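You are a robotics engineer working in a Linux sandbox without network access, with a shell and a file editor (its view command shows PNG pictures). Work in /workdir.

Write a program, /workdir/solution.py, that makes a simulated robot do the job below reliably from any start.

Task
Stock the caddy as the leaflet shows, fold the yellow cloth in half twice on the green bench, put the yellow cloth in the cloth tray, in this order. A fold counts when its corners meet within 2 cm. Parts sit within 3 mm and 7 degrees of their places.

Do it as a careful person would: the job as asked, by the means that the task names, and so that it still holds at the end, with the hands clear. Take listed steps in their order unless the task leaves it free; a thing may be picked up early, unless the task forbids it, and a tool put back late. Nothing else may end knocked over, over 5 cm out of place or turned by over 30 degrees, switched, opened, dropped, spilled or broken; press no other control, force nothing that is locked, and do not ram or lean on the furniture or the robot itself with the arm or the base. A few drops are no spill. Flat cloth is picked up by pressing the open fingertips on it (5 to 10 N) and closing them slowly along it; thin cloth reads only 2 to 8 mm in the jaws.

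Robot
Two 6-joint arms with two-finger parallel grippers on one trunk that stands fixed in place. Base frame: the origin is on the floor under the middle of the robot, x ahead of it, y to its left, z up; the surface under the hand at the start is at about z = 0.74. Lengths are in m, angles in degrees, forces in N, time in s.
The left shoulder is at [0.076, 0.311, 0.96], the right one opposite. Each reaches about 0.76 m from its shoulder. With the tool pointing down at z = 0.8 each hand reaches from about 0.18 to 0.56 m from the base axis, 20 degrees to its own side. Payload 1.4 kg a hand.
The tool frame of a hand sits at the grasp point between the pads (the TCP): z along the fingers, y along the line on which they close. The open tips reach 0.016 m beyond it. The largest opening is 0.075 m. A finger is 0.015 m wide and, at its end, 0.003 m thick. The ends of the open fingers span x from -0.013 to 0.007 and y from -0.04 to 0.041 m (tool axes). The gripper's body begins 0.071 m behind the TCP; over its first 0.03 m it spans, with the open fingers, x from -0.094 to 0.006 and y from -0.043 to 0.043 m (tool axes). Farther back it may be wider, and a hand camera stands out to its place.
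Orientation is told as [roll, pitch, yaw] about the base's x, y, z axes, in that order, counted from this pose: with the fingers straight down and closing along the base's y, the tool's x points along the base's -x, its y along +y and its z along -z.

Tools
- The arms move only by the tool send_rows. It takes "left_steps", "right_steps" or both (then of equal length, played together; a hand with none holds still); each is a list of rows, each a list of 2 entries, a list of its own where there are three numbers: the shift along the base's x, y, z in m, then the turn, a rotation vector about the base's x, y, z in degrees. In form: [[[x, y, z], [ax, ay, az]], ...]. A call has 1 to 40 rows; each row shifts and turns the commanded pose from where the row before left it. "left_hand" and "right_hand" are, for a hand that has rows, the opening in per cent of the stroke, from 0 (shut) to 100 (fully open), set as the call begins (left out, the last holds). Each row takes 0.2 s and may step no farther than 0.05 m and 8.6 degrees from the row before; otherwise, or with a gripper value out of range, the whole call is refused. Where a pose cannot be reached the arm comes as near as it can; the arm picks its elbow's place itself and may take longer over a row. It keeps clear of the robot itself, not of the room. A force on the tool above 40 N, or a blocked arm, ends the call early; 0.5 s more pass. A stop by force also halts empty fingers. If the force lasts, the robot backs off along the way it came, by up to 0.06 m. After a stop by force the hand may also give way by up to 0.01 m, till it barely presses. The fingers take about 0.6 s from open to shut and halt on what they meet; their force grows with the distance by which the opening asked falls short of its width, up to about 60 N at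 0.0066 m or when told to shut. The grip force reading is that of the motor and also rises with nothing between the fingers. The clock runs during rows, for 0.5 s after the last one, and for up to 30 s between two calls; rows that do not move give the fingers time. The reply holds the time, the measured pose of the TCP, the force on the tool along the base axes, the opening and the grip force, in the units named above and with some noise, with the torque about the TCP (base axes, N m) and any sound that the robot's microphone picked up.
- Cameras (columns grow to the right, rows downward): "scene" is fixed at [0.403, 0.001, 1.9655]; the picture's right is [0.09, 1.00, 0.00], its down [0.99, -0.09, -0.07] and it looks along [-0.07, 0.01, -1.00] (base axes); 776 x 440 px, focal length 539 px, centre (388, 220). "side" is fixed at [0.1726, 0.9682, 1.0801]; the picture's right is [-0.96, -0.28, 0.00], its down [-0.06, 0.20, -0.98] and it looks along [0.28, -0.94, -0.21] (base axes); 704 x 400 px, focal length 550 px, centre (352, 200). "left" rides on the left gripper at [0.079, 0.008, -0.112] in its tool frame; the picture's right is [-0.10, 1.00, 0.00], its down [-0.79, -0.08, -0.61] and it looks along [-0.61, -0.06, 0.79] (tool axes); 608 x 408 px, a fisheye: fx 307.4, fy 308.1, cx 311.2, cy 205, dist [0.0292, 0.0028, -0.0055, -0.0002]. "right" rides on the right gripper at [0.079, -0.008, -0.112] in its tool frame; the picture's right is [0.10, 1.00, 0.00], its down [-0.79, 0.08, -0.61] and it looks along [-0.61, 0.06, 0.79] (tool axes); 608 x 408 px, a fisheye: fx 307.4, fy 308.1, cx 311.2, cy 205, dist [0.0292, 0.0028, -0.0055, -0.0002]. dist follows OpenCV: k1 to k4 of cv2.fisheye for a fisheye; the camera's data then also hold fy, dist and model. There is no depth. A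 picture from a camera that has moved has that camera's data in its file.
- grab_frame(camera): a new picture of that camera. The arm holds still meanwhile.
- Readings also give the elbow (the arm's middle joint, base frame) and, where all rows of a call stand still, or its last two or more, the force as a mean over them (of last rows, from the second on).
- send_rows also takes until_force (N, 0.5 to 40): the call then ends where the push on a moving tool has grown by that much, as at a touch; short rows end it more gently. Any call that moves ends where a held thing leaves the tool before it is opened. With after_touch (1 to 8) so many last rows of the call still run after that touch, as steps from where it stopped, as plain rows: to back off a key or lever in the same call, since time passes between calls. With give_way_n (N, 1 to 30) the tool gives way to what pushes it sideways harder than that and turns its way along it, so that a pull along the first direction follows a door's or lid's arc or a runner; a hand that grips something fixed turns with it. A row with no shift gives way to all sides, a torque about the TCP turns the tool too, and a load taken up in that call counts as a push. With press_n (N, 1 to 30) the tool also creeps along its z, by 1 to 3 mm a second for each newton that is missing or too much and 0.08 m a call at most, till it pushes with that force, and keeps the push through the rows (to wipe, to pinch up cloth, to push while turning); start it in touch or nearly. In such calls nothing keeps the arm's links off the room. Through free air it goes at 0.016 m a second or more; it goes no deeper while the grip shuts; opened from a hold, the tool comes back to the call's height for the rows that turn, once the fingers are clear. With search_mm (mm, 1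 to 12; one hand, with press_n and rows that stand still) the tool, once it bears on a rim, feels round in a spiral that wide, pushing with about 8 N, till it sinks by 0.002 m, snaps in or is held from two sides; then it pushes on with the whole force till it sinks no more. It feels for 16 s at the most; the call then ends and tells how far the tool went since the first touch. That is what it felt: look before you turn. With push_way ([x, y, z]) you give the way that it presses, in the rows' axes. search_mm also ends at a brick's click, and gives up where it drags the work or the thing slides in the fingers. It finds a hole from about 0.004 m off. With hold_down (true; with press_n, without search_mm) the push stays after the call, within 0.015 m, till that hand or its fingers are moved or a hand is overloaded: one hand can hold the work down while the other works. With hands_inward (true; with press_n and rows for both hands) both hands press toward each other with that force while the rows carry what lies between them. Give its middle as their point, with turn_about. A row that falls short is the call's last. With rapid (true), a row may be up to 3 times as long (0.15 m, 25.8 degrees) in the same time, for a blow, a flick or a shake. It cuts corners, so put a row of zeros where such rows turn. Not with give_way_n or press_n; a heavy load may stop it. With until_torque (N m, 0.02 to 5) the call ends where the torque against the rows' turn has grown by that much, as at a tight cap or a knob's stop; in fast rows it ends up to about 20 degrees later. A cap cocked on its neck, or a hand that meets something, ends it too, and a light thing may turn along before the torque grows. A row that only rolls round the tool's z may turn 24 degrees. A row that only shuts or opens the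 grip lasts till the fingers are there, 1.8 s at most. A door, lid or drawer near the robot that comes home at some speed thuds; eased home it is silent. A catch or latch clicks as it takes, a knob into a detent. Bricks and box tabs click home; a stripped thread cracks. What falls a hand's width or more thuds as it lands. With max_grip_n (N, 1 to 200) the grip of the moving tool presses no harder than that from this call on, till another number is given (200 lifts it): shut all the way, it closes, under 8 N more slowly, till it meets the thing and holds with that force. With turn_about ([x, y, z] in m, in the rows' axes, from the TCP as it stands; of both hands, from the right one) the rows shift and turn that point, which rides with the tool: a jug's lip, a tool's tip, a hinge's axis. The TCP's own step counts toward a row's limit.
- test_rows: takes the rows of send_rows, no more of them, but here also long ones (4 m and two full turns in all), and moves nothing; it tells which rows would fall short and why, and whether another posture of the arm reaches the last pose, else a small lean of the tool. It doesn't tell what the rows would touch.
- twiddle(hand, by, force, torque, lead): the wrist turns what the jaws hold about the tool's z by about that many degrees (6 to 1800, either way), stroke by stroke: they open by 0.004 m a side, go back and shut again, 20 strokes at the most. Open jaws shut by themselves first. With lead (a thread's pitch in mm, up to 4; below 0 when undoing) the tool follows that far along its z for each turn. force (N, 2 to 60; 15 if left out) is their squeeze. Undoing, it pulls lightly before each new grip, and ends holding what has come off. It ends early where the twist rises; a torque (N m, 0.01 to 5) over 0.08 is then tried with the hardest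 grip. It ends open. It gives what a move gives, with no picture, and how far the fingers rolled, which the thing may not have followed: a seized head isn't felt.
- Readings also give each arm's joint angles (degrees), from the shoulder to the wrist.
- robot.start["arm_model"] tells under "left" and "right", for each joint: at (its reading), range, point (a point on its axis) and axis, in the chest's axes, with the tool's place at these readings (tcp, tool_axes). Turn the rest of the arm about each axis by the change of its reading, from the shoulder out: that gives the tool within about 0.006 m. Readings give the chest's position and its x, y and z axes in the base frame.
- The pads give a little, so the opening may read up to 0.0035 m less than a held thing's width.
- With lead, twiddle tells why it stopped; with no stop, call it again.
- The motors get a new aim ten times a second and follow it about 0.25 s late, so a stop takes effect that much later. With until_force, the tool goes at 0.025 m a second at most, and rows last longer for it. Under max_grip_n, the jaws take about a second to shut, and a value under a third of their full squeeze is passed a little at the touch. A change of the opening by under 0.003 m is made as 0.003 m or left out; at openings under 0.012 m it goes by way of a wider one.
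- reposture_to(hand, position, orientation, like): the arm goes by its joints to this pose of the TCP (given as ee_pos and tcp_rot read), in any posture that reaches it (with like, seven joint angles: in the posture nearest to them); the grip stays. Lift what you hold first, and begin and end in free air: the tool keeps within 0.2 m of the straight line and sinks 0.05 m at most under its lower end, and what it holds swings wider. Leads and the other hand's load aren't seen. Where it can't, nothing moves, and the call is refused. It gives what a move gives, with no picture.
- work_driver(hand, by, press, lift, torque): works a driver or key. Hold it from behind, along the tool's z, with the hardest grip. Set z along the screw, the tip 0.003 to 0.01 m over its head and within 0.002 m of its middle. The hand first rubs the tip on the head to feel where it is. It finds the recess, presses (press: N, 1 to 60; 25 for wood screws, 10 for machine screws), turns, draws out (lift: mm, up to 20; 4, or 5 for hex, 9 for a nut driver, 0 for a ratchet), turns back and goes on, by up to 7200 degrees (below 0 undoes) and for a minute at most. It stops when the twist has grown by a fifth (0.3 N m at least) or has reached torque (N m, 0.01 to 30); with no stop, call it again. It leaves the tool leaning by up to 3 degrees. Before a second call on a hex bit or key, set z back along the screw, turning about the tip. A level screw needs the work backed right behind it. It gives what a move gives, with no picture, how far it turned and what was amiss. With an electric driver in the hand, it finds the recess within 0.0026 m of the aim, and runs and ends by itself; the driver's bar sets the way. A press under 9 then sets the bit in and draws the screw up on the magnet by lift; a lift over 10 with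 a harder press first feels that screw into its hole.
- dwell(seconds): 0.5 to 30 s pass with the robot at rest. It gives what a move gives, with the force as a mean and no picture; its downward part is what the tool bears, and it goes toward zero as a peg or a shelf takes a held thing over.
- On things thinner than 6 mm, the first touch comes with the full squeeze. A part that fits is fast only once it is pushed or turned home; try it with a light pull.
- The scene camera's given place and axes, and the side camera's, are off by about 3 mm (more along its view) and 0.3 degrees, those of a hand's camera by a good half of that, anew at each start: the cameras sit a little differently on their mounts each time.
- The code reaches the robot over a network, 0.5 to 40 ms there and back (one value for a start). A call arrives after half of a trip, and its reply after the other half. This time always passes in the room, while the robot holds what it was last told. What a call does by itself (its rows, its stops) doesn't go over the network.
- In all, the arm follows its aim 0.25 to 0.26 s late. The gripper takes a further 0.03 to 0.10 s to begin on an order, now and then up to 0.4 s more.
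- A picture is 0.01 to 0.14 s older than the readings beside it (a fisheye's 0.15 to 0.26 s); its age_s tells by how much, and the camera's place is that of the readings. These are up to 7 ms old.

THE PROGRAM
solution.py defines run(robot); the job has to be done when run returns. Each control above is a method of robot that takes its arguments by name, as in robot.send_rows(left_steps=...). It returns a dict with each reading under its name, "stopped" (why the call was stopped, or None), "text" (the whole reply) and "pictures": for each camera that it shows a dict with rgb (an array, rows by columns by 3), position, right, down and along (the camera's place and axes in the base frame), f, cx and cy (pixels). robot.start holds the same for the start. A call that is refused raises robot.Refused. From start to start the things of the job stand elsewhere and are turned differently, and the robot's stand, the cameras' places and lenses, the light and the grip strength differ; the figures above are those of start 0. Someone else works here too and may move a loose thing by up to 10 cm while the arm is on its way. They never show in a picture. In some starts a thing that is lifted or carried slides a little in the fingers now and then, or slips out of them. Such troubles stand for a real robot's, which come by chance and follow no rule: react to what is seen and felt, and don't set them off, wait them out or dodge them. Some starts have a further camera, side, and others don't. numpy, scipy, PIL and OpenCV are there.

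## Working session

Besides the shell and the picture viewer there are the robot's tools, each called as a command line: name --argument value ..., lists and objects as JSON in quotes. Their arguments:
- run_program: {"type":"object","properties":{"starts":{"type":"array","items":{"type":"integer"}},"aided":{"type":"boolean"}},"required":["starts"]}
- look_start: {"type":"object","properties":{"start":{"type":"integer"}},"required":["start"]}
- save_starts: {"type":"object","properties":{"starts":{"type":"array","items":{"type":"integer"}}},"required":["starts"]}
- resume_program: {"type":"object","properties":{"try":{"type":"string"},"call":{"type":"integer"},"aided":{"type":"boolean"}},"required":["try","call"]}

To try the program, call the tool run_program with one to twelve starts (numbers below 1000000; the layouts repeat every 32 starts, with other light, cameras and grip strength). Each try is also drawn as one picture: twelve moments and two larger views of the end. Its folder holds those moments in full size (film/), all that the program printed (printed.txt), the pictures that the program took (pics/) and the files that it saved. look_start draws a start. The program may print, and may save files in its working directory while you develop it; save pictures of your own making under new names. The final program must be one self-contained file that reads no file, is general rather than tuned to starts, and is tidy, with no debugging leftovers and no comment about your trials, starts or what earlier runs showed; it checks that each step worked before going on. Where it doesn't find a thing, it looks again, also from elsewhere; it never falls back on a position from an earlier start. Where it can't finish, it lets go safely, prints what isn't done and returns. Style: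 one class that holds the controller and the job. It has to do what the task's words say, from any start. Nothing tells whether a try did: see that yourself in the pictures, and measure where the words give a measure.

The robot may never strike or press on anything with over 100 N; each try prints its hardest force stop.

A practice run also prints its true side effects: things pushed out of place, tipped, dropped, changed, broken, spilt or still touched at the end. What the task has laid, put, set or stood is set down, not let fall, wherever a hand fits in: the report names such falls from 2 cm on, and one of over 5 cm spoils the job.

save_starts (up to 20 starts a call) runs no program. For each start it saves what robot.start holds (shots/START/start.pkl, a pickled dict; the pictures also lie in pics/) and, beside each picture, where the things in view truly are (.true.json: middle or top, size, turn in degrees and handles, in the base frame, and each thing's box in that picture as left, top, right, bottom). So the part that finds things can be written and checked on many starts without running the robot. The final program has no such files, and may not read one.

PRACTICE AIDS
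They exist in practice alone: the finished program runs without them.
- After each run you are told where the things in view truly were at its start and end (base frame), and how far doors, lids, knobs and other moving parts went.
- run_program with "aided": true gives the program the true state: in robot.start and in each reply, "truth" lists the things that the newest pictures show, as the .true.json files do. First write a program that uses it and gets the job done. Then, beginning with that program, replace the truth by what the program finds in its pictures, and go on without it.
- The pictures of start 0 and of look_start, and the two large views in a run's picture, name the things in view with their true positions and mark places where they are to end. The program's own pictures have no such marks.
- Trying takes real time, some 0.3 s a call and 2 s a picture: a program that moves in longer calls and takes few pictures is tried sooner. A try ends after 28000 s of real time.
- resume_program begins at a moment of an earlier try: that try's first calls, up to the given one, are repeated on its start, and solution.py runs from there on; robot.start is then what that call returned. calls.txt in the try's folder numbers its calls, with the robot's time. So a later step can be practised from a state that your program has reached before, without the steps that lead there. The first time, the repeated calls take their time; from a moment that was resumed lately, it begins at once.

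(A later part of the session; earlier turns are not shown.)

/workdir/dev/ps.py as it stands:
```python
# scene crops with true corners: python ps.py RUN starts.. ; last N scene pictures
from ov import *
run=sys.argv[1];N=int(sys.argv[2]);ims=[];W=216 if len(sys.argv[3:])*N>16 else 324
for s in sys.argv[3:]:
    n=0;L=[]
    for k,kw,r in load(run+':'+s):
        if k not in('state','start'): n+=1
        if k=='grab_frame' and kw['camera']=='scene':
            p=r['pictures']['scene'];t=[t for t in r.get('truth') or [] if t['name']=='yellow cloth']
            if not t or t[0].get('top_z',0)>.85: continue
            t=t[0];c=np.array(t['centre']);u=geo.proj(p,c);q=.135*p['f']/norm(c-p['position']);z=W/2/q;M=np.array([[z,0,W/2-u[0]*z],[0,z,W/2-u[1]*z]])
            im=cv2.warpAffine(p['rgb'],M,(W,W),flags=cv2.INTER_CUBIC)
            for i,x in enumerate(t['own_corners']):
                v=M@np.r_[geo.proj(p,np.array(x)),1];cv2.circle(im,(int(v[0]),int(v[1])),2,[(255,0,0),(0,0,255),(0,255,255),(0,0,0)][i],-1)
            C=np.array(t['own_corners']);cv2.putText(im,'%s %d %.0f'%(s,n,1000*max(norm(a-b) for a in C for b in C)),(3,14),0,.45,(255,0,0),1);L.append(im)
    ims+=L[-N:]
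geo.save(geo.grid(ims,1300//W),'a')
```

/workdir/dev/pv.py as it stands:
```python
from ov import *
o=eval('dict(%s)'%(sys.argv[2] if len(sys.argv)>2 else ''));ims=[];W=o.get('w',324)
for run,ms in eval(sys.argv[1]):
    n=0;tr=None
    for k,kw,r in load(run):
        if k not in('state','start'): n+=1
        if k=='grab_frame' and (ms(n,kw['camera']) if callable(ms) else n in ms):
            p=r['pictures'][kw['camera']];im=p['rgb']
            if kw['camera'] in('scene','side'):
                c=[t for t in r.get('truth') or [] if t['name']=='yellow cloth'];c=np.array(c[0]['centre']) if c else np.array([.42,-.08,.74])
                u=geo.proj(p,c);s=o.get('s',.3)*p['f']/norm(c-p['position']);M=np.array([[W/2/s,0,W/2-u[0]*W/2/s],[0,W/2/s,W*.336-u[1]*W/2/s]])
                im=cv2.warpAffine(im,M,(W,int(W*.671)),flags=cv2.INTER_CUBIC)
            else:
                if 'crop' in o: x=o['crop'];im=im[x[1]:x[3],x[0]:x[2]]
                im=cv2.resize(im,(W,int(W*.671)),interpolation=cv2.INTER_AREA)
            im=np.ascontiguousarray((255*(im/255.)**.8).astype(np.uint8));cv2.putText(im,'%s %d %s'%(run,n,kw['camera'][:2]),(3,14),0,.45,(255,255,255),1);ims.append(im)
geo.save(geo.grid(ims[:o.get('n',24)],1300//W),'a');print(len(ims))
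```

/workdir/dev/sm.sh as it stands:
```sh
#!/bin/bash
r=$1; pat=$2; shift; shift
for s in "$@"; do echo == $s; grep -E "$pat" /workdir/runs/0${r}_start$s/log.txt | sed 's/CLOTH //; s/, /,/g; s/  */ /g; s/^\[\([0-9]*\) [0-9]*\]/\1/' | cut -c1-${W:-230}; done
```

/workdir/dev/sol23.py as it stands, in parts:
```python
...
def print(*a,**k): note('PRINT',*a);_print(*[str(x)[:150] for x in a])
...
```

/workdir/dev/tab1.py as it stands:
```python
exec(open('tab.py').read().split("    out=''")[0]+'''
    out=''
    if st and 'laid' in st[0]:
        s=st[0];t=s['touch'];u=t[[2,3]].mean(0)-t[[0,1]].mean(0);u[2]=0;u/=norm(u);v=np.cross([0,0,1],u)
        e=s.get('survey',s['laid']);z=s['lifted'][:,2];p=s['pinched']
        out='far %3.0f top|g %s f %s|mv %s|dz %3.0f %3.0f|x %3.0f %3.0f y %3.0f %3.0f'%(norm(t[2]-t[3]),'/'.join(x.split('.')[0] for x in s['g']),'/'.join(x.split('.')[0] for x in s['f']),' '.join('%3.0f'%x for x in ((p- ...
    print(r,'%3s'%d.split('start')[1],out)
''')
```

run_program --starts '[3,35,67,99,7,39,29,61,10,42,19,51]' --aided true

```text
start 3: the program ran to its end; ended at 229 s after 116 calls; force stops 0; side effects: none; picture: runs/036_start3/film.png
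truly, at the start (base frame, m): caddy middle [0.551, 0.327, 0.757], turned 92.0 degrees; blue tissue pack middle [0.369, 0.578, 0.775], turned -3.0 degrees; red air blower middle [0.496, 0.544, 0.797], turned -48.0 degrees; dropper bottle middle [0.377, 0.332, 0.787], turned 12.0 degrees; purple inspection torch middle [0.445, 0.308, 0.775], turned 104.0 degrees; swab tube middle [0.417, 0.39, 0.779], turned 87.0 degrees; finger cot jar middle [0.325, 0.434, 0.77], turned 38.0 degrees; yellow cloth middle [0.471, 0.031, 0.742], its own corners [[0.326, 0.181, 0.741], [0.321, -0.115, 0.741], [0.617, -0.104, 0.741], [0.622, 0.163, 0.741]], 95% lying open; green bench top [0.68, 0.05, 0.74], turned 90.0 degrees; cloth tray top [0.537, -0.242, 0.744], turned 102.0 degrees; cloth tray middle [0.537, -0.242, 0.751], turned -78.0 degrees
truly, at the end (base frame, m): caddy middle [0.551, 0.327, 0.757], turned 92.0 degrees; blue tissue pack middle [0.369, 0.578, 0.775], turned -3.0 degrees; red air blower middle [0.496, 0.544, 0.797], turned -48.0 degrees; dropper bottle middle [0.377, 0.332, 0.787], turned 12.0 degrees; purple inspection torch middle [0.445, 0.308, 0.775], turned 104.0 degrees; swab tube middle [0.417, 0.39, 0.779], turned 87.0 degrees; finger cot jar middle [0.325, 0.434, 0.77], turned 38.0 degrees; yellow cloth middle [0.503, -0.002, 0.747], its own corners [[0.547, -0.07, 0.741], [0.517, -0.106, 0.748], [0.598, -0.042, 0.743], [0.6, -0.041, 0.741]], 30% lying open; green bench top [0.68, 0.05, 0.74], turned 90.0 degrees; cloth tray top [0.537, -0.242, 0.744], turned 102.0 degrees
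FOLD2 98 LAUNCH 103 LAUNCH 104 LAUNCH 105
EXC RuntimeError('there is no way to the tray')

start 35: the program ran to its end; ended at 240 s after 135 calls; force stops 0; side effects: none; picture: runs/036_start35/film.png
truly, at the start (base frame, m): caddy middle [0.551, 0.327, 0.757], turned 92.0 degrees; blue tissue pack middle [0.369, 0.579, 0.775], turned -3.0 degrees; red air blower middle [0.496, 0.544, 0.797], turned -48.0 degrees; dropper bottle middle [0.377, 0.333, 0.787], turned 12.0 degrees; purple inspection torch middle [0.444, 0.308, 0.775], turned 104.0 degrees; swab tube middle [0.417, 0.39, 0.779], turned 87.0 degrees; finger cot jar middle [0.325, 0.434, 0.77], turned 38.0 degrees; yellow cloth middle [0.471, 0.031, 0.742], its own corners [[0.326, 0.182, 0.741], [0.321, -0.114, 0.741], [0.617, -0.104, 0.741], [0.622, 0.163, 0.741]], 95% lying open; green bench top [0.68, 0.05, 0.74], turned 90.0 degrees; cloth tray top [0.537, -0.241, 0.744], turned 102.0 degrees; cloth tray middle [0.537, -0.241, 0.751], turned -78.0 degrees
truly, at the end (base frame, m): caddy middle [0.551, 0.327, 0.757], turned 92.0 degrees; blue tissue pack middle [0.369, 0.579, 0.775], turned -3.0 degrees; red air blower middle [0.496, 0.544, 0.797], turned -48.0 degrees; dropper bottle middle [0.377, 0.333, 0.787], turned 12.0 degrees; purple inspection torch middle [0.444, 0.308, 0.775], turned 104.0 degrees; swab tube middle [0.417, 0.39, 0.779], turned 87.0 degrees; finger cot jar middle [0.325, 0.434, 0.77], turned 38.0 degrees; yellow cloth middle [0.518, -0.232, 0.754], its own corners [[0.569, -0.165, 0.743], [0.603, -0.167, 0.741], [0.529, -0.132, 0.741], [0.507, -0.135, 0.741]], 28% lying open; green bench top [0.68, 0.05, 0.74], turned 90.0 degrees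; cloth tray top [0.578, -0.379, 0.744], turned 103.0 degrees; cloth tray middle [0.578, -0.379, 0.751], turned -77.0 degrees
FOLD2 95 LAUNCH 100 LAUNCH 101 TRAY 101 [-24.5 153.6  14.5]

start 67: the program ran to its end; ended at 232 s after 130 calls; force stops 0; side effects: none; picture: runs/036_start67/film.png
truly, at the start (base frame, m): caddy middle [0.551, 0.327, 0.757], turned 92.0 degrees; blue tissue pack middle [0.369, 0.578, 0.775], turned -3.0 degrees; red air blower middle [0.496, 0.544, 0.797], turned -48.0 degrees; dropper bottle middle [0.377, 0.332, 0.787], turned 12.0 degrees; purple inspection torch middle [0.445, 0.308, 0.775], turned 104.0 degrees; swab tube middle [0.417, 0.39, 0.779], turned 87.0 degrees; finger cot jar middle [0.325, 0.434, 0.77], turned 38.0 degrees; yellow cloth middle [0.471, 0.031, 0.742], its own corners [[0.326, 0.181, 0.741], [0.321, -0.115, 0.741], [0.617, -0.104, 0.741], [0.622, 0.163, 0.741]], 95% lying open; green bench top [0.68, 0.05, 0.74], turned 90.0 degrees; cloth tray top [0.537, -0.242, 0.744], turned 102.0 degrees; cloth tray middle [0.537, -0.242, 0.751], turned -78.0 degrees
truly, at the end (base frame, m): caddy middle [0.551, 0.327, 0.757], turned 92.0 degrees; blue tissue pack middle [0.369, 0.578, 0.775], turned -3.0 degrees; red air blower middle [0.496, 0.544, 0.797], turned -48.0 degrees; dropper bottle middle [0.377, 0.332, 0.787], turned 12.0 degrees; purple inspection torch middle [0.445, 0.308, 0.775], turned 104.0 degrees; swab tube middle [0.417, 0.39, 0.779], turned 87.0 degrees; finger cot jar middle [0.325, 0.434, 0.77], turned 38.0 degrees; yellow cloth middle [0.53, -0.196, 0.751], its own corners [[0.491, -0.072, 0.743], [0.603, -0.152, 0.749], [0.599, -0.161, 0.749],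 [0.486, -0.076, 0.741]], 34% lying open; green bench top [0.68, 0.05, 0.74], turned 90.0 degrees; cloth tray top [0.537, -0.242, 0.744], turned 102.0 degrees
FOLD2 32 LAUNCH 33 TRAY 141 [ 6.4 48.4 11. ]

start 99: the program ran to its end; ended at 248 s after 135 calls; force stops 0; side effects: none; picture: runs/036_start99/film.png
truly, at the start (base frame, m): caddy middle [0.551, 0.327, 0.757], turned 92.0 degrees; blue tissue pack middle [0.369, 0.578, 0.775], turned -3.0 degrees; red air blower middle [0.496, 0.544, 0.797], turned -48.0 degrees; dropper bottle middle [0.377, 0.332, 0.787], turned 12.0 degrees; purple inspection torch middle [0.445, 0.308, 0.775], turned 104.0 degrees; swab tube middle [0.417, 0.39, 0.779], turned 87.0 degrees; finger cot jar middle [0.325, 0.434, 0.77], turned 38.0 degrees; yellow cloth middle [0.471, 0.031, 0.742], its own corners [[0.326, 0.181, 0.741], [0.321, -0.115, 0.741], [0.617, -0.104, 0.741], [0.622, 0.163, 0.741]], 95% lying open; green bench top [0.68, 0.05, 0.74], turned 90.0 degrees; cloth tray top [0.537, -0.242, 0.744], turned 102.0 degrees; cloth tray middle [0.537, -0.242, 0.751], turned -78.0 degrees
truly, at the end (base frame, m): caddy middle [0.551, 0.327, 0.757], turned 92.0 degrees; blue tissue pack middle [0.369, 0.578, 0.775], turned -3.0 degrees; red air blower middle [0.496, 0.544, 0.797], turned -48.0 degrees; dropper bottle middle [0.377, 0.332, 0.787], turned 12.0 degrees; purple inspection torch middle [0.445, 0.308, 0.775], turned 104.0 degrees; swab tube middle [0.417, 0.39, 0.779], turned 87.0 degrees; finger cot jar middle [0.325, 0.434, 0.77], turned 38.0 degrees; yellow cloth middle [0.536, -0.234, 0.748], its own corners [[0.448, -0.181, 0.747], [0.452, -0.179, 0.751], [0.439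, -0.216, 0.746], [0.449, -0.185, 0.745]], 28% lying open; green bench top [0.68, 0.05, 0.74], turned 90.0 degrees; cloth tray top [0.537, -0.242, 0.744], turned 102.0 degrees
FOLD2 9 LAUNCH 9 LAUNCH 9 TRAY 39 [ 6.1 15.3  8.2]

start 7: the program ran to its end; ended at 226 s after 129 calls; force stops 0; side effects: none; picture: runs/036_start7/film.png
truly, at the start (base frame, m): caddy middle [0.574, 0.314, 0.757], turned 98.0 degrees; blue tissue pack middle [0.458, 0.481, 0.775], turned 38.0 degrees; red air blower middle [0.371, 0.548, 0.797], turned 51.0 degrees; dropper bottle middle [0.38, 0.383, 0.787], turned 57.0 degrees; purple inspection torch middle [0.302, 0.396, 0.775], turned -173.0 degrees; swab tube middle [0.286, 0.45, 0.779], turned 27.0 degrees; finger cot jar middle [0.385, 0.454, 0.77], turned -137.0 degrees; yellow cloth middle [0.488, 0.025, 0.742], its own corners [[0.329, 0.161, 0.741], [0.353, -0.134, 0.741], [0.646, -0.095, 0.741], [0.625, 0.171, 0.741]], 95% lying open; green bench top [0.63, 0.05, 0.74], turned 90.0 degrees; cloth tray top [0.421, -0.315, 0.744], turned 101.0 degrees; cloth tray middle [0.421, -0.315, 0.751], turned -79.0 degrees
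truly, at the end (base frame, m): caddy middle [0.574, 0.314, 0.757], turned 98.0 degrees; blue tissue pack middle [0.458, 0.481, 0.775], turned 38.0 degrees; red air blower middle [0.371, 0.548, 0.797], turned 51.0 degrees; dropper bottle middle [0.38, 0.383, 0.787], turned 57.0 degrees; purple inspection torch middle [0.302, 0.396, 0.775], turned -173.0 degrees; swab tube middle [0.286, 0.45, 0.779], turned 27.0 degrees; finger cot jar middle [0.385, 0.454, 0.77], turned -137.0 degrees; yellow cloth middle [0.419, -0.306, 0.748], its own corners [[0.471, -0.215, 0.747], [0.488, -0.235, 0.748], [0.488, -0.239, 0.75], [0.465, -0.216, 0.745]], 28% lying open; green bench top [0.63, 0.05, 0.74], turned 90.0 degrees; cloth tray top [0.421, -0.315, 0.744], turned 101.0 degrees; cloth tray middle [0.421, -0.315, 0.751], turned -79.0 degrees
FOLD2 16 LAUNCH 16 TRAY 32 [0.5 9.8 7.9]

start 39: the program ran to its end; ended at 249 s after 147 calls; force stops 0; side effects: none; picture: runs/036_start39/film.png
truly, at the start (base frame, m): caddy middle [0.574, 0.314, 0.757], turned 98.0 degrees; blue tissue pack middle [0.458, 0.481, 0.775], turned 38.0 degrees; red air blower middle [0.371, 0.548, 0.797], turned 51.0 degrees; dropper bottle middle [0.38, 0.383, 0.787], turned 57.0 degrees; purple inspection torch middle [0.302, 0.396, 0.775], turned -173.0 degrees; swab tube middle [0.286, 0.45, 0.779], turned 27.0 degrees; finger cot jar middle [0.385, 0.454, 0.77], turned -137.0 degrees; yellow cloth middle [0.488, 0.025, 0.742], its own corners [[0.329, 0.161, 0.741], [0.353, -0.134, 0.741], [0.646, -0.095, 0.741], [0.625, 0.171, 0.741]], 95% lying open; green bench top [0.63, 0.05, 0.74], turned 90.0 degrees; cloth tray top [0.421, -0.315, 0.744], turned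 101.0 degrees; cloth tray middle [0.421, -0.315, 0.751], turned -79.0 degrees
truly, at the end (base frame, m): caddy middle [0.574, 0.314, 0.757], turned 98.0 degrees; blue tissue pack middle [0.458, 0.481, 0.775], turned 38.0 degrees; red air blower middle [0.371, 0.548, 0.797], turned 51.0 degrees; dropper bottle middle [0.38, 0.383, 0.787], turned 57.0 degrees; purple inspection torch middle [0.302, 0.396, 0.775], turned -173.0 degrees; swab tube middle [0.286, 0.45, 0.779], turned 27.0 degrees; finger cot jar middle [0.385, 0.454, 0.77], turned -137.0 degrees; yellow cloth middle [0.412, -0.3, 0.748], its own corners [[0.479, -0.228, 0.746], [0.481, -0.222, 0.749], [0.479, -0.222, 0.75], [0.472, -0.227, 0.745]], 27% lying open; green bench top [0.63, 0.05, 0.74], turned 90.0 degrees; cloth tray top [0.421, -0.315, 0.744], turned 101.0 degrees; cloth tray middle [0.421, -0.315, 0.751], turned -79.0 degrees
FOLD2 17 LAUNCH 16 TRAY 11 [-6.7 22.1  8. ]

start 29: the program ran to its end; ended at 237 s after 130 calls; force stops 0; side effects: none; picture: runs/036_start29/film.png
truly, at the start (base frame, m): caddy middle [0.534, 0.373, 0.757], turned -53.0 degrees; blue tissue pack middle [0.345, 0.459, 0.775], turned 62.0 degrees; red air blower middle [0.509, 0.14, 0.797], turned 52.0 degrees; dropper bottle middle [0.343, 0.284, 0.787], turned 119.0 degrees; purple inspection torch middle [0.33, 0.197, 0.775], turned -144.0 degrees; swab tube middle [0.423, 0.214, 0.779], turned 150.0 degrees; finger cot jar middle [0.249, 0.204, 0.77], turned 116.0 degrees; yellow cloth middle [0.425, -0.063, 0.742], its own corners [[0.256, 0.06, 0.741], [0.303, -0.232, 0.741], [0.592, -0.171, 0.741], [0.551, 0.093, 0.741]], 95% lying open; green bench top [0.63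, -0.05, 0.74], turned 90.0 degrees; cloth tray top [0.536, -0.376, 0.744], turned 111.0 degrees; red grating case middle [0.4, 0.91, 0.749], turned -98.0 degrees
truly, at the end (base frame, m): caddy middle [0.534, 0.373, 0.757], turned -53.0 degrees; blue tissue pack middle [0.345, 0.459, 0.775], turned 62.0 degrees; red air blower middle [0.509, 0.14, 0.797], turned 52.0 degrees; dropper bottle middle [0.343, 0.284, 0.787], turned 119.0 degrees; purple inspection torch middle [0.33, 0.197, 0.775], turned -144.0 degrees; swab tube middle [0.423, 0.214, 0.779], turned 150.0 degrees; finger cot jar middle [0.249, 0.204, 0.77], turned 116.0 degrees; yellow cloth middle [0.517, -0.37, 0.747], its own corners [[0.534, -0.269, 0.747], [0.537, -0.27, 0.749], [0.533, -0.274, 0.75], [0.528, -0.271, 0.745]], 27% lying open; green bench top [0.63, -0.05, 0.74], turned 90.0 degrees; cloth tray top [0.536, -0.376, 0.744], turned 111.0 degrees; cloth tray middle [0.536, -0.376, 0.751], turned -69.0 degrees
FOLD2 9 LAUNCH 9 TRAY 9 [-10.1  12.4   7.1]

start 61: the program ran to its end; ended at 231 s after 131 calls; force stops 0; side effects: none; picture: runs/036_start61/film.png
truly, at the start (base frame, m): caddy middle [0.534, 0.373, 0.757], turned -53.0 degrees; blue tissue pack middle [0.345, 0.459, 0.775], turned 62.0 degrees; red air blower middle [0.509, 0.14, 0.797], turned 52.0 degrees; dropper bottle middle [0.343, 0.284, 0.787], turned 119.0 degrees; purple inspection torch middle [0.33, 0.197, 0.775], turned -144.0 degrees; swab tube middle [0.423, 0.214, 0.779], turned 150.0 degrees; finger cot jar middle [0.249, 0.204, 0.77], turned 116.0 degrees; yellow cloth middle [0.425, -0.063, 0.742], its own corners [[0.256, 0.06, 0.741], [0.303, -0.232, 0.741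], [0.592, -0.171, 0.741], [0.551, 0.093, 0.741]], 95% lying open; green bench top [0.63, -0.05, 0.74], turned 90.0 degrees; cloth tray top [0.536, -0.376, 0.744], turned 111.0 degrees; cloth tray middle [0.536, -0.376, 0.751], turned -69.0 degrees
truly, at the end (base frame, m): caddy middle [0.534, 0.373, 0.757], turned -53.0 degrees; blue tissue pack middle [0.345, 0.459, 0.775], turned 62.0 degrees; red air blower middle [0.509, 0.14, 0.797], turned 52.0 degrees; dropper bottle middle [0.343, 0.284, 0.787], turned 119.0 degrees; purple inspection torch middle [0.33, 0.197, 0.775], turned -144.0 degrees; swab tube middle [0.423, 0.214, 0.779], turned 150.0 degrees; finger cot jar middle [0.249, 0.204, 0.77], turned 116.0 degrees; yellow cloth middle [0.513, -0.367, 0.748], its own corners [[0.417, -0.329, 0.747], [0.42, -0.324, 0.749], [0.418, -0.364, 0.76], [0.42, -0.334, 0.745]], 28% lying open; green bench top [0.63, -0.05, 0.74], turned 90.0 degrees; cloth tray top [0.536, -0.376, 0.744], turned 111.0 degrees; cloth tray middle [0.536, -0.376, 0.751], turned -69.0 degrees
FOLD2 14 LAUNCH 14 TRAY 41 [-9.5 13.1  8.1]

start 10: the program ran to its end; ended at 263 s after 135 calls; force stops 0; side effects: none; picture: runs/036_start10/film.png
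truly, at the start (base frame, m): caddy middle [0.67, 0.238, 0.757], turned 75.0 degrees; blue tissue pack middle [0.498, 0.405, 0.775], turned -140.0 degrees; red air blower middle [0.507, 0.227, 0.797], turned 137.0 degrees; dropper bottle middle [0.409, 0.38, 0.787], turned 135.0 degrees; purple inspection torch middle [0.526, 0.155, 0.775], turned -29.0 degrees; swab tube middle [0.462, 0.164, 0.779], turned -123.0 degrees; finger cot jar middle [0.405, 0.234, 0.77], turned 8.0 degrees; yellow cloth middle [0.601, -0.083, 0.742], its own corners [[0.459, 0.07, 0.741], [0.449, -0.226, 0.741], [0.744, -0.221, 0.741], [0.754, 0.046, 0.741]], 94% lying open; green bench top [0.73, -0.05, 0.74], turned 90.0 degrees; cloth tray top [0.573, -0.418, 0.744], turned 97.0 degrees
truly, at the end (base frame, m): caddy middle [0.67, 0.238, 0.757], turned 75.0 degrees; blue tissue pack middle [0.498, 0.405, 0.775], turned -140.0 degrees; red air blower middle [0.507, 0.227, 0.797], turned 137.0 degrees; dropper bottle middle [0.409, 0.38, 0.787], turned 135.0 degrees; purple inspection torch middle [0.526, 0.155, 0.775], turned -29.0 degrees; swab tube middle [0.462, 0.164, 0.779], turned -123.0 degrees; finger cot jar middle [0.405, 0.234, 0.77], turned 8.0 degrees; yellow cloth middle [0.571, -0.383, 0.751], its own corners [[0.562, -0.268, 0.741], [0.639, -0.333, 0.751], [0.641, -0.336, 0.752], [0.552, -0.268, 0.741]], 30% lying open; green bench top [0.73, -0.05, 0.74], turned 90.0 degrees; cloth tray top [0.573, -0.418, 0.744], turned 97.0 degrees; cloth tray middle [0.573, -0.418, 0.751], turned -83.0 degrees
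FOLD2 18 LAUNCH 19 TRAY 112 [-2.2 42.7 11. ]

start 42: the program ran to its end; ended at 261 s after 135 calls; force stops 0; side effects: none; picture: runs/036_start42/film.png
truly, at the start (base frame, m): caddy middle [0.67, 0.238, 0.757], turned 75.0 degrees; blue tissue pack middle [0.497, 0.405, 0.775], turned -139.0 degrees; red air blower middle [0.507, 0.227, 0.797], turned 137.0 degrees; dropper bottle middle [0.408, 0.38, 0.787], turned 135.0 degrees; purple inspection torch middle [0.526, 0.155, 0.775], turned -29.0 degrees; swab tube middle [0.462, 0.164, 0.779], turned -123.0 degrees; finger cot jar middle [0.405, 0.234, 0.77], turned 8.0 degrees; yellow cloth middle [0.601, -0.083, 0.742], its own corners [[0.459, 0.07, 0.741], [0.449, -0.225, 0.741], [0.744, -0.22, 0.741], [0.754, 0.046, 0.741]], 94% lying open; green bench top [0.73, -0.05, 0.74], turned 90.0 degrees; cloth tray top [0.573, -0.418, 0.744], turned 97.0 degrees
truly, at the end (base frame, m): caddy middle [0.67, 0.238, 0.757], turned 75.0 degrees; blue tissue pack middle [0.497, 0.405, 0.775], turned -139.0 degrees; red air blower middle [0.507, 0.227, 0.797], turned 137.0 degrees; dropper bottle middle [0.408, 0.38, 0.787], turned 135.0 degrees; purple inspection torch middle [0.526, 0.155, 0.775], turned -29.0 degrees; swab tube middle [0.462, 0.164, 0.779], turned -123.0 degrees; finger cot jar middle [0.446, 0.29, 0.77], turned 12.0 degrees; yellow cloth middle [0.569, -0.37, 0.757], its own corners [[0.512, -0.255, 0.741], [0.626, -0.322, 0.745], [0.625, -0.323, 0.749], [0.509, -0.254, 0.75]], 26% lying open; green bench top [0.73, -0.05, 0.74], turned 90.0 degrees; cloth tray top [0.573, -0.418, 0.744], turned 97.0 degrees; cloth tray middle [0.573, -0.418, 0.751],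 turned -83.0 degrees
FOLD2 22 LAUNCH 22 TRAY 135 [-1.8 51.5 17.2]

start 19: the program ran to its end; ended at 286 s after 163 calls; force stops 0; side effects: none; picture: runs/036_start19/film.png
truly, at the start (base frame, m): caddy middle [0.698, 0.357, 0.757], turned -88.0 degrees; blue tissue pack middle [0.523, 0.41, 0.775], turned -113.0 degrees; red air blower middle [0.421, 0.367, 0.797], turned 42.0 degrees; dropper bottle middle [0.451, 0.275, 0.787], turned -1.0 degrees; purple inspection torch middle [0.411, 0.49, 0.775], turned 164.0 degrees; swab tube middle [0.499, 0.317, 0.779], turned 59.0 degrees; finger cot jar middle [0.585, 0.281, 0.77], turned 53.0 degrees; yellow cloth middle [0.593, 0.027, 0.742], its own corners [[0.424, 0.15, 0.741], [0.471, -0.142, 0.741], [0.76, -0.081, 0.741], [0.718, 0.183, 0.741]], 95% lying open; green bench top [0.73, 0.05, 0.74], turned 90.0 degrees; cloth tray top [0.532, -0.316, 0.744], turned 75.0 degrees
truly, at the end (base frame, m): caddy middle [0.698, 0.357, 0.757], turned -88.0 degrees; blue tissue pack middle [0.523, 0.41, 0.775], turned -113.0 degrees; red air blower middle [0.421, 0.367, 0.797], turned 42.0 degrees; dropper bottle middle [0.451, 0.275, 0.787], turned -1.0 degrees; purple inspection torch middle [0.411, 0.49, 0.775], turned 164.0 degrees; swab tube middle [0.499, 0.317, 0.779], turned 59.0 degrees; finger cot jar middle [0.585, 0.281, 0.77], turned 53.0 degrees; yellow cloth middle [0.592, -0.047, 0.744], its own corners [[0.683, 0.003, 0.742], [0.686, -0.002, 0.746], [0.683, -0.015, 0.746], [0.675, 0.005, 0.741]], 26% lying open; green bench top [0.73, 0.05, 0.74], turned 90.0 degrees; cloth tray top [0.532, -0.316, 0.744], turned 75.0 degrees; cloth tray middle [0.532, -0.316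, 0.751], turned -105.0 degrees
FOLD2 13 LAUNCH 13
EXC RuntimeError('the fingers do not get hold of the folded cloth')

start 51: the program ran to its end; ended at 288 s after 143 calls; force stops 0; side effects: none; picture: runs/036_start51/film.png
truly, at the start (base frame, m): caddy middle [0.698, 0.357, 0.757], turned -88.0 degrees; blue tissue pack middle [0.523, 0.41, 0.775], turned -113.0 degrees; red air blower middle [0.421, 0.367, 0.797], turned 42.0 degrees; dropper bottle middle [0.451, 0.275, 0.787], turned -1.0 degrees; purple inspection torch middle [0.411, 0.49, 0.775], turned 164.0 degrees; swab tube middle [0.499, 0.317, 0.779], turned 59.0 degrees; finger cot jar middle [0.585, 0.281, 0.77], turned 53.0 degrees; yellow cloth middle [0.593, 0.027, 0.742], its own corners [[0.424, 0.15, 0.741], [0.471, -0.142, 0.741], [0.76, -0.081, 0.741], [0.718, 0.183, 0.741]], 95% lying open; green bench top [0.73, 0.05, 0.74], turned 90.0 degrees; cloth tray top [0.532, -0.316, 0.744], turned 75.0 degrees; cloth tray middle [0.532, -0.316, 0.751], turned -105.0 degrees
truly, at the end (base frame, m): caddy middle [0.698, 0.357, 0.757], turned -88.0 degrees; blue tissue pack middle [0.523, 0.41, 0.775], turned -113.0 degrees; red air blower middle [0.421, 0.367, 0.797], turned 42.0 degrees; dropper bottle middle [0.451, 0.275, 0.787], turned -1.0 degrees; purple inspection torch middle [0.411, 0.49, 0.775], turned 164.0 degrees; swab tube middle [0.499, 0.317, 0.779], turned 59.0 degrees; finger cot jar middle [0.585, 0.281, 0.77], turned 53.0 degrees; yellow cloth middle [0.524, -0.321, 0.747], its own corners [[0.496, -0.222, 0.747], [0.502, -0.223, 0.749], [0.493, -0.232, 0.751], [0.489, -0.226, 0.745]], 28% lying open; green bench top [0.73, 0.05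, 0.74], turned 90.0 degrees; cloth tray top [0.532, -0.317, 0.744], turned 75.0 degrees; cloth tray middle [0.532, -0.317, 0.751], turned -105.0 degrees
FOLD2 14 LAUNCH 14 LAUNCH 13 TRAY 13 [-4.6  0.6  6.9]
```

```bash
cd /workdir/dev; W=200 ./sm.sh 36 "CENTRE|RELIEF|PINCH|F1|TEXT|S FOLD2|PLAN |SLIDE|HERE" 3 35 67 99 | cut -c1-150 | awk '/S FOLD2/{print;skip=1;next} /^==/{skip=0} !skip' ; python tab1.py 36
```

```text
== 3
16 HERE 7.3 [473.8 29.1] -1 [303.2 285.5]
16 PLAN 7.3 [373.8 30.9] [15,15]
30 CENTRE left [-146.2 146. ] off -0.1 roll 0.03
31 CENTRE right [-142.3 151.7] off 4.7 roll -0.53
34 RELIEF ['2.6','1.4'] ['5.4','5.0'] 14.3 [ 0.6 -0.7 -1.3] 14.9 [-0.9 1.4 -0.1]
36 PINCH left soft 14.7 firm 2.1 [ 1.6 -0.6 -0.2] right soft 15.1 firm 2.1 [0.1 0.3 0.2]
37 CENTRE left [-127.3 132.7] off 2.7 roll -0.21
38 CENTRE right [-133.8 129.8] off -2.0 roll -0.78
F1 [-3,2,-1] [0,3,-2]
51 HERE inf [437.9 31.6] -88 [305.5 151.8]
51 SLIDE 5.6 [460. 40.] 0
F1 [-2,3,-1] [1,3,-2]
58 HERE 4.3 [471.5 37.7] -4 [304.1 150.4]
58 PLAN 4.3 [388.8 3.7] [35,35]
72 CENTRE left [-150.5 151.7] off 0.6 roll -0.01
73 CENTRE right [-147.4 167.2] off 9.9 roll -0.06
 TEXT send_rows stopped in row 1 (left hand): the held thing left the tool; the commanded pose is now the measured one ['stopped in row 1 (left hand):
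78 RELIEF ['3.8','1.2'] ['7.6','8.2'] 19.5 [-2.6 1. 2.3] 19.1 [ 1.8 -0.6 3.1]
80 PINCH left soft 19.5 firm 1.9 [-3. 0.1 2.7] right soft 19.1 firm 2.1 [-0.5 -0.8 2.6]
81 CENTRE left [-137.7 135. ] off -1.4 roll 0.87
82 CENTRE right [-125.5 139.6] off 7.1 roll -1.26
 S FOLD2 [[15,-11,0],[51,38,0],[-32,-14,2],[-34,-13,0]] 99 top 0.775
== 35
16 HERE 7.7 [471.1 37. ] -1 [300.9 283.6]
16 PLAN 7.7 [391.1 38.3] [15,15]
30 CENTRE left [-150. 152.1] off 1.1 roll -0.52
31 CENTRE right [-136.3 147.6] off 5.7 roll -0.39
34 RELIEF ['-1.8','3.1'] ['1.1','7.2'] 14.5 [-0.7 -0.1 -1.7] 14.5 [ 0. 1.4 -0.7]
36 PINCH left soft 14.8 firm 2.0 [ 1.2 -1.4 0.3] right soft 14.8 firm 1.7 [-0.1 -0.2 0.7]
37 CENTRE left [-126.6 133.3] off 3.4 roll -1.20
38 CENTRE right [-126.5 127.4] off 0.5 roll -0.90
F1 [-4,3,-1] [0,5,-2]
51 HERE inf [454.9 40.4] -86 [303.7 150.4]
51 SLIDE 5.4 [440. 40.] 0
F1 [-3,3,-1] [1,2,-2]
58 HERE 4.3 [454.8 44.4] -3 [300.5 146.5]
58 PLAN 4.3 [392.5 8.1] [35,35]
72 CENTRE left [-157.9 160.3] off 1.2 roll -0.43
73 CENTRE right [-144.4 171.4] off 13.5 roll -0.34
76 RELIEF ['-0.1','2.9'] ['3.7','8.3'] 18.8 [-0.6 0.2 -2.5] 19.1 [-2.3 -1. 0. ]
78 PINCH left soft 19.4 firm 2.0 [ 3.1 0.1 -0.8] right soft 19.4 firm 2.6 [ 0.6 -0.1 0.9]
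79 CENTRE left [-132.9 141.5] off 4.3 roll -0.94
80 CENTRE right [-131.4 129.1] off -1.1 roll -0.25
 S FOLD2 [[26,6,4],[33,42,-2],[-36,-24,-2],[-24,-23,-2]] 96 top 0.773
== 67
16 HERE 7.9 [472.2 27.3] -1 [299.6 282. ]
16 PLAN 7.9 [372.2 29.4] [15,15]
30 CENTRE left [-146.7 147.5] off 0.4 roll -0.20
31 CENTRE right [-142.4 147.5] off 2.5 roll -0.15
34 RELIEF ['1.8','1.2'] ['4.9','5.6'] 14.6 [ 3.6 -1.2 -1.5] 14.9 [-0.5 0.9 -0.9]
36 PINCH left soft 14.9 firm 1.9 [ 1.7 -0.5 -0.3] right soft 14.9 firm 2.2 [ 2.5 1.5 -0.8]
37 CENTRE left [-127.2 130.8] off 1.8 roll -0.40
38 CENTRE right [-130.3 127.7] off -1.3 roll -0.50
F1 [-4,2,-1] [-2,2,-2]
51 HERE inf [434. 28.7] -89 [300.8 149.5]
51 SLIDE 5.6 [460. 20.] 0
F1 [-2,1,-1] [0,1,-2]
58 HERE 4.0 [469.2 21. ] -3 [299.3 149. ]
58 PLAN 4.0 [387.3 -14.9] [35,35]
72 CENTRE left [-152.5 153.8] off 0.6 roll -0.14
73 CENTRE right [-145.2 167.7] off 11.2 roll 0.21
76 RELIEF ['2.8','1.4'] ['6.6','10.7'] 20.2 [ 0.3 0.5 -1.6] 19.2 [-3.2 -1. -0.8]
78 PINCH left soft 20.4 firm 2.6 [ 3.4 -1.3 -1.6] right soft 19.4 firm 2.6 [0.1 0.3 1.3]
79 CENTRE left [-123.6 132.3] off 4.4 roll -0.42
80 CENTRE right [-112. 126.7] off 7.4 roll -0.49
 TEXT send_rows None ["right hand out of reach,approached as far as the arm can: row 1 (row 1: the arm can't take that pose from this posture; short b
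 S FOLD2 [[-13,-1,-1],[17,10,1],[6,-2,2],[-10,-7,-3]] 33 top 0.764
== 99
16 HERE 8.2 [468.7 25.7] -1 [302.5 284.7]
16 PLAN 8.2 [388.8 27.6] [15,15]
30 CENTRE left [-145.2 144.9] off -0.2 roll -0.08
31 CENTRE right [-145.5 156.2] off 5.3 roll 0.01
34 RELIEF ['4.5','-0.9'] ['5.4','3.6'] 14.4 [-1.8 0.4 0.6] 17.1 [ 0.7 0.6 -1.6]
36 PINCH left soft 14.7 firm 2.1 [ 0. -0.4 -0.1] right soft 14.1 firm 2.1 [-0.5 0.2 0.4]
37 CENTRE left [-129.5 130.5] off 0.5 roll -0.28
38 CENTRE right [-134.5 129. ] off -2.8 roll 0.27
F1 [-2,2,-1] [0,3,-2]
51 HERE inf [454.6 31.4] -89 [304.1 150.2]
51 SLIDE 5.4 [440. 20.] 0
F1 [-2,2,-1] [0,1,-2]
58 HERE 4.0 [441.4 10.8] -5 [302.5 151.1]
58 PLAN 4.0 [378. -23.5] [35,35]
72 CENTRE left [-149.3 148.7] off -0.3 roll 0.26
73 CENTRE right [-157.8 167.3] off 4.7 roll 0.14
76 RELIEF ['5.1','0.9'] ['8.4','8.8'] 19.5 [-1.3 0.4 -1.1] 18.9 [-1.2 0.2 -0.9]
78 PINCH left soft 20.1 firm 4.2 [0.5 0. 0.2] right soft 19.5 firm 2.7 [-1.3 -0.9 -0.6]
79 CENTRE left [-129.4 131.5] off 1.0 roll -0.03
80 CENTRE right [-135.5 129.2] off -3.1 roll 0.10
 S FOLD2 [[-1,1,-1],[3,4,2],[-2,-2,3],[-1,-4,-3]] 9 top 0.757
36   3 far 270 top|g 14/2/15/2 f 65/0/0|mv  13 -18  23 -10|dz   7   8|x   3   0 y  -2  -3
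36   7 far 279 top|g 14/2/14/2 f 65/0/0|mv  11 -19  13 -18|dz   6   7|x   2   3 y  -1  -1
36  10 far 298 top|g 14/2/15/2 f 98/0/0|mv  12 -17  12 -18|dz   6   6|x  -1   4 y  -0   0
36  19 far 297 top|g 15/2/14/2 f 97/0/0|mv  16 -16   9 -18|dz   8   8|x   2   3 y  -3  -2
36  29 far 283 top|g 14/2/15/2 f 66/0/0|mv  14 -16  10 -19|dz   6   6|x   0   3 y   0  -1
36  35 far 277 top|g 14/2/14/1 f 65/0/0|mv  10 -24  22 -10|dz   9   6|x   4   0 y  -3  -5
36  39 far 282 top|g 14/2/15/2 f 67/0/0|mv  12 -18  17 -15|dz   8   8|x   2   2 y  -1  -1
36  42 far 297 top|g 15/2/15/2 f 97/2/1|mv  16 -17  14 -16|dz   8   7|x   2   2 y  -1  -2
36  51 far 295 top|g 14/2/14/2 f 97/0/0|mv  16 -13  12 -18|dz   7   8|x  -0   2 y  -1  -1
36  61 far 277 top|g 14/2/16/2 f 63/0/0|mv  14 -17   9 -21|dz   7   7|x   3   3 y  -1  -1
36  67 far 271 top|g 14/1/14/2 f 64/0/0|mv  11 -21  19 -13|dz   8   8|x   4   2 y  -2  -2
36  99 far 276 top|g 14/2/14/2 f 68/0/0|mv  13 -17  18 -16|dz   8   6|x   2   0 y  -2  -3
```

```bash
cd /workdir/dev; ./sm.sh 36 "^  S |PLAN3|PINCH [0-9]" 29 51 | cut -c1-120; python ps.py 36 4 3 35 67 29 51 42
```

```text
== 29
 S FOLD2 [[0,2,-1],[1,3,1],[-1,-1,2],[0,-5,-3]] 9 top 0.759
 S LAUNCH [[0,2,-1],[1,3,1],[-1,0,2],[0,-5,-3]] 9 top 0.759
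102 PLAN3 1.5 (1,2,294,-2,24,30)
 S touch [[0,2,-1],[1,3,1],[-1,0,2],[0,-5,-3]] 9 top 0.759
117 PINCH 4.4
 S pinched [[-1,2,-1],[1,3,1],[1,-1,2],[-1,-4,-3]] 9 top 0.76
 S lifted [[0,2,-1],[1,4,1],[0,-1,2],[-1,-5,-3]] 9 top 0.795
 S over [[-1,2,-1],[1,4,1],[1,-1,2],[-1,-5,-3]] 10 top 0.799
 S laid [[-2,2,-1],[1,4,1],[2,-1,2],[-2,-4,-3]] 10 top 0.767
 S TRAY [[-1,2,-1],[2,4,1],[2,-2,2],[-3,-4,-3]] 10 top 0.765
== 51
 S FOLD2 [[1,4,-1],[4,7,1],[-4,-5,2],[-1,-5,-3]] 14 top 0.761
 S LAUNCH [[2,4,-1],[4,6,1],[-5,-5,2],[0,-5,-3]] 14 top 0.761
 S LAUNCH [[2,4,-1],[4,6,1],[-5,-5,2],[0,-5,-3]] 14 top 0.761
115 PLAN3 4.7 (2,-14,312,-2,24,30)
 S touch [[2,4,-1],[4,6,1],[-5,-5,2],[0,-5,-3]] 14 top 0.761
130 PINCH 4.6
 S pinched [[1,4,-1],[3,6,1],[-3,-6,2],[-1,-4,-3]] 14 top 0.762
 S lifted [[1,4,-1],[4,7,1],[-3,-7,2],[-1,-4,-3]] 15 top 0.8
 S over [[0,5,-1],[4,6,1],[-3,-7,2],[-2,-4,-3]] 14 top 0.803
 S laid [[-1,4,-1],[5,6,1],[1,-7,3],[-5,-3,-3]] 14 top 0.767
 S TRAY [[-1,4,-1],[5,6,1],[1,-6,3],[-5,-3,-3]] 14 top 0.765
```

View /workdir/v/a.png

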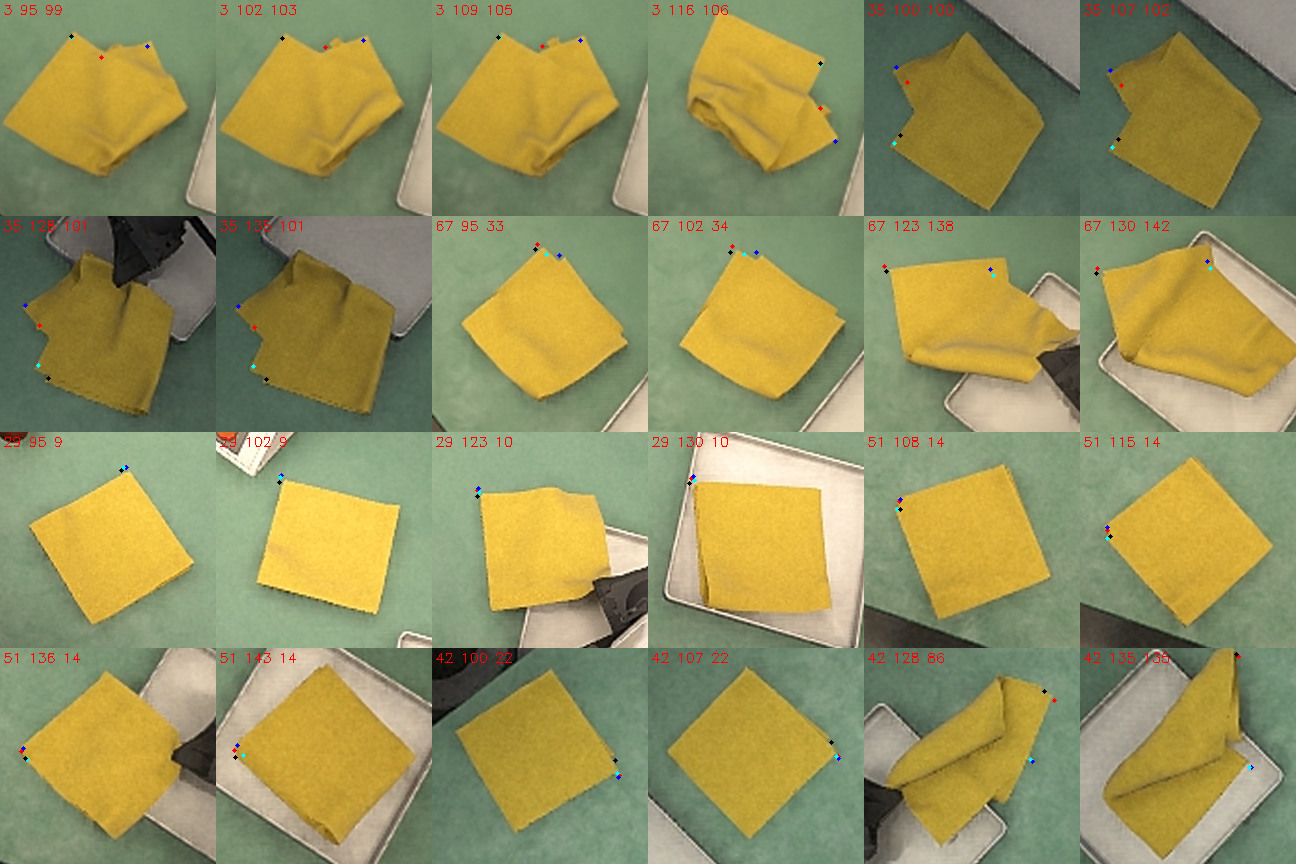

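```bash
cd /workdir/dev; cat > tab2.py <<'E'
import re,sys,glob
for run in sys.argv[1:]:
  for d in sorted(glob.glob('/workdir/runs/%03d_start*'%int(run)),key=lambda d:(int(d.split('start')[1])%32,d)):
    L=open(d+'/log.txt').read().split('\n')
    k=[i for i,l in enumerate(L) if 'PLAN ' in l]
    if len(k)<2: continue
    L=L[k[1]:];g=lambda p:[l for l in L if p in l]
    if not g('S FOLD2'): continue
    c=[re.findall(r'\[\s*(-?[\d.]+)\s+(-?[\d.]+)\s*\]',l.split(']',1)[1]) for l in g('CENTRE')]
    c=['%4.0f %3.0f'%tuple(map(float,x[0])) if x else '   -    ' for x in c]
    p=re.findall(r'soft ([\d.]+) firm ([\d.]+)',g('PINCH left')[0]);r=re.findall(r"'(-?[\d.]+)'",(g('RELIEF') or [''])[0])
    print(run,'%3s'%d.split('start')[1],'L',c[0],c[2],'g',p[0][1],'z',*r[0::2],'| R',c[1],c[3],'g',p[1][1],'z',*r[1::2],'|',g('S FOLD2')[0].replace('S FOLD2','').replace(' ','').replace(']]',']] ').split('top')[0],'LEFT' if any('left the tool' in l for l in L[:L.index(g('S FOLD2')[0])]) else '')
E
python tab2.py 35 36; python pv.py "[('36:3',range(72,90)),('36:35',range(72,88)),('36:99',range(72,88))]" "w=324,n=32"
```

```text
35   3 L -151 152 -129 134 g 3.4 z 3.2 8.1 | R -149 156 -139 135 g 2.7 z 1.8 7.5 | [[-3,0,-1],[5,4,1],[1,2,2],[-3,-6,-3]] 13 
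35  35 L -159 159 -122 128 g 3.2 z 0.0 7.8 | R -147 165 -127 116 g 2.3 z 2.8 10.0 | [[4,3,0],[-4,1,0],[-5,1,2],[5,-5,-2]] 13 
35  67 L -151 156 -132 133 g 2.4 z 3.3 9.0 | R -146 152 -132 132 g 1.9 z 1.7 7.7 | [[-2,4,-1],[7,6,2],[-1,-5,2],[-3,-4,-3]] 16 
35  99 L -148 149 -126 134 g 2.7 z 5.4 8.8 | R -154 164 -135 133 g 4.8 z 1.6 5.9 | [[1,4,-1],[1,3,1],[-1,0,3],[-2,-7,-3]] 12 
35  39 L -150 154 -128 136 g 3.1 z 4.3 7.6 | R -154 154 -140 129 g 3.4 z 1.8 5.8 | [[-4,1,-1],[3,2,1],[4,3,2],[-2,-5,-3]] 11 
35  10 L -156 153 -134 132 g 3.5 z 2.3 6.4 | R -160 160 -144 141 g 2.8 z 3.9 7.9 | [[1,3,-1],[-2,2,1],[1,2,2],[1,-6,-3]] 9 
35  42 L -150 151 -130 133 g 2.9 z 4.9 8.9 | R -154 149 -138 134 g 3.8 z 7.2 9.9 | [[1,4,-1],[1,5,1],[-2,-2,2],[-1,-7,-3]] 13 
35  19 L -161 155 -127 125 g 2.9 z -0.2 9.5 | R -156 161 -133 128 g 2.4 z 4.6 8.3 | [[17,14,0],[7,17,2],[-31,-30,0],[8,-1,0]] 64 
35  51 L -154 151 -136 133 g 2.5 z 1.5 7.5 | R -149 151 -133 135 g 2.5 z 4.6 7.4 | [[-4,-11,1],[9,14,-1],[-1,8,1],[-4,-12,-1]] 29 
35  29 L -155 152 -134 129 g 3.6 z 1.2 6.9 | R -152 155 -141 134 g 4.8 z 0.9 5.0 | [[1,5,-2],[1,7,2],[0,-1,3],[-2,-11,-2]] 18 
35  61 L -159 157 -130 141 g 2.5 z 0.3 7.7 | R -156 153 -136 139 g 1.8 z 2.6 5.5 | [[-10,-4,-1],[18,15,2],[1,-1,2],[-9,-10,-3]] 38 
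36   3 L -150 152 -138 135 g 1.9 z 3.8 7.6 | R -147 167 -126 140 g 2.1 z 1.2 8.2 | [[15,-11,0],[51,38,0],[-32,-14,2],[-34,-13,0]] 99 LEFT
36  35 L -158 160 -133 142 g 2.0 z -0.1 3.7 | R -144 171 -131 129 g 2.6 z 2.9 8.3 | [[26,6,4],[33,42,-2],[-36,-24,-2],[-24,-23,-2]] 96 
36  67 L -152 154 -124 132 g 2.6 z 2.8 6.6 | R -145 168 -112 127 g 2.6 z 1.4 10.7 | [[-13,-1,-1],[17,10,1],[6,-2,2],[-10,-7,-3]] 33 
36  99 L -149 149 -129 132 g 4.2 z 5.1 8.4 | R -158 167 -136 129 g 2.7 z 0.9 8.8 | [[-1,1,-1],[3,4,2],[-2,-2,3],[-1,-4,-3]] 9 
36  39 L -151 153 -126 132 g 3.4 z 3.2 8.5 | R -156 154 -135 120 g 5.2 z 2.1 5.9 | [[7,1,0],[-7,3,1],[-8,0,2],[8,-4,-2]] 17 
36   7 L -156 158 -133 132 g 3.0 z 1.1 5.8 | R -162 156 -137 138 g 3.0 z 2.1 6.6 | [[-3,-1,-1],[5,7,1],[0,1,2],[-2,-7,-3]] 17 
36  10 L -155 154 -129 130 g 3.8 z 3.0 5.8 | R -162 154 -135 133 g 2.4 z 2.9 6.6 | [[-1,2,-1],[5,5,1],[1,2,2],[-5,-10,-3]] 18 
36  42 L -148 152 -128 127 g 3.4 z 5.9 10.0 | R -154 152 -136 133 g 3.0 z 5.7 8.6 | [[1,4,-2],[3,7,1],[2,2,3],[-6,-13,-2]] 22 
36  19 L -161 155 -125 125 g 2.6 z -0.4 10.5 | R -153 155 -137 141 g 3.7 z 4.2 7.4 | [[-2,1,-1],[2,6,1],[1,-1,3],[-1,-7,-3]] 14 
36  51 L -157 148 -129 127 g 2.1 z 1.6 7.6 | R -150 151 -138 134 g 2.7 z 3.4 7.3 | [[1,4,-1],[4,7,1],[-4,-5,2],[-1,-5,-3]] 14 
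36  29 L -154 153 -128 133 g 3.2 z 0.4 6.1 | R -155 155 -138 135 g 2.8 z 1.0 5.3 | [[0,2,-1],[1,3,1],[-1,-1,2],[0,-5,-3]] 9 
36  61 L -161 154 -133 139 g 2.5 z 0.6 6.5 | R -153 161 -135 138 g 2.5 z 1.8 4.4 | [[-1,2,-1],[4,6,1],[-4,-5,2],[0,-4,-3]] 14 
21
```

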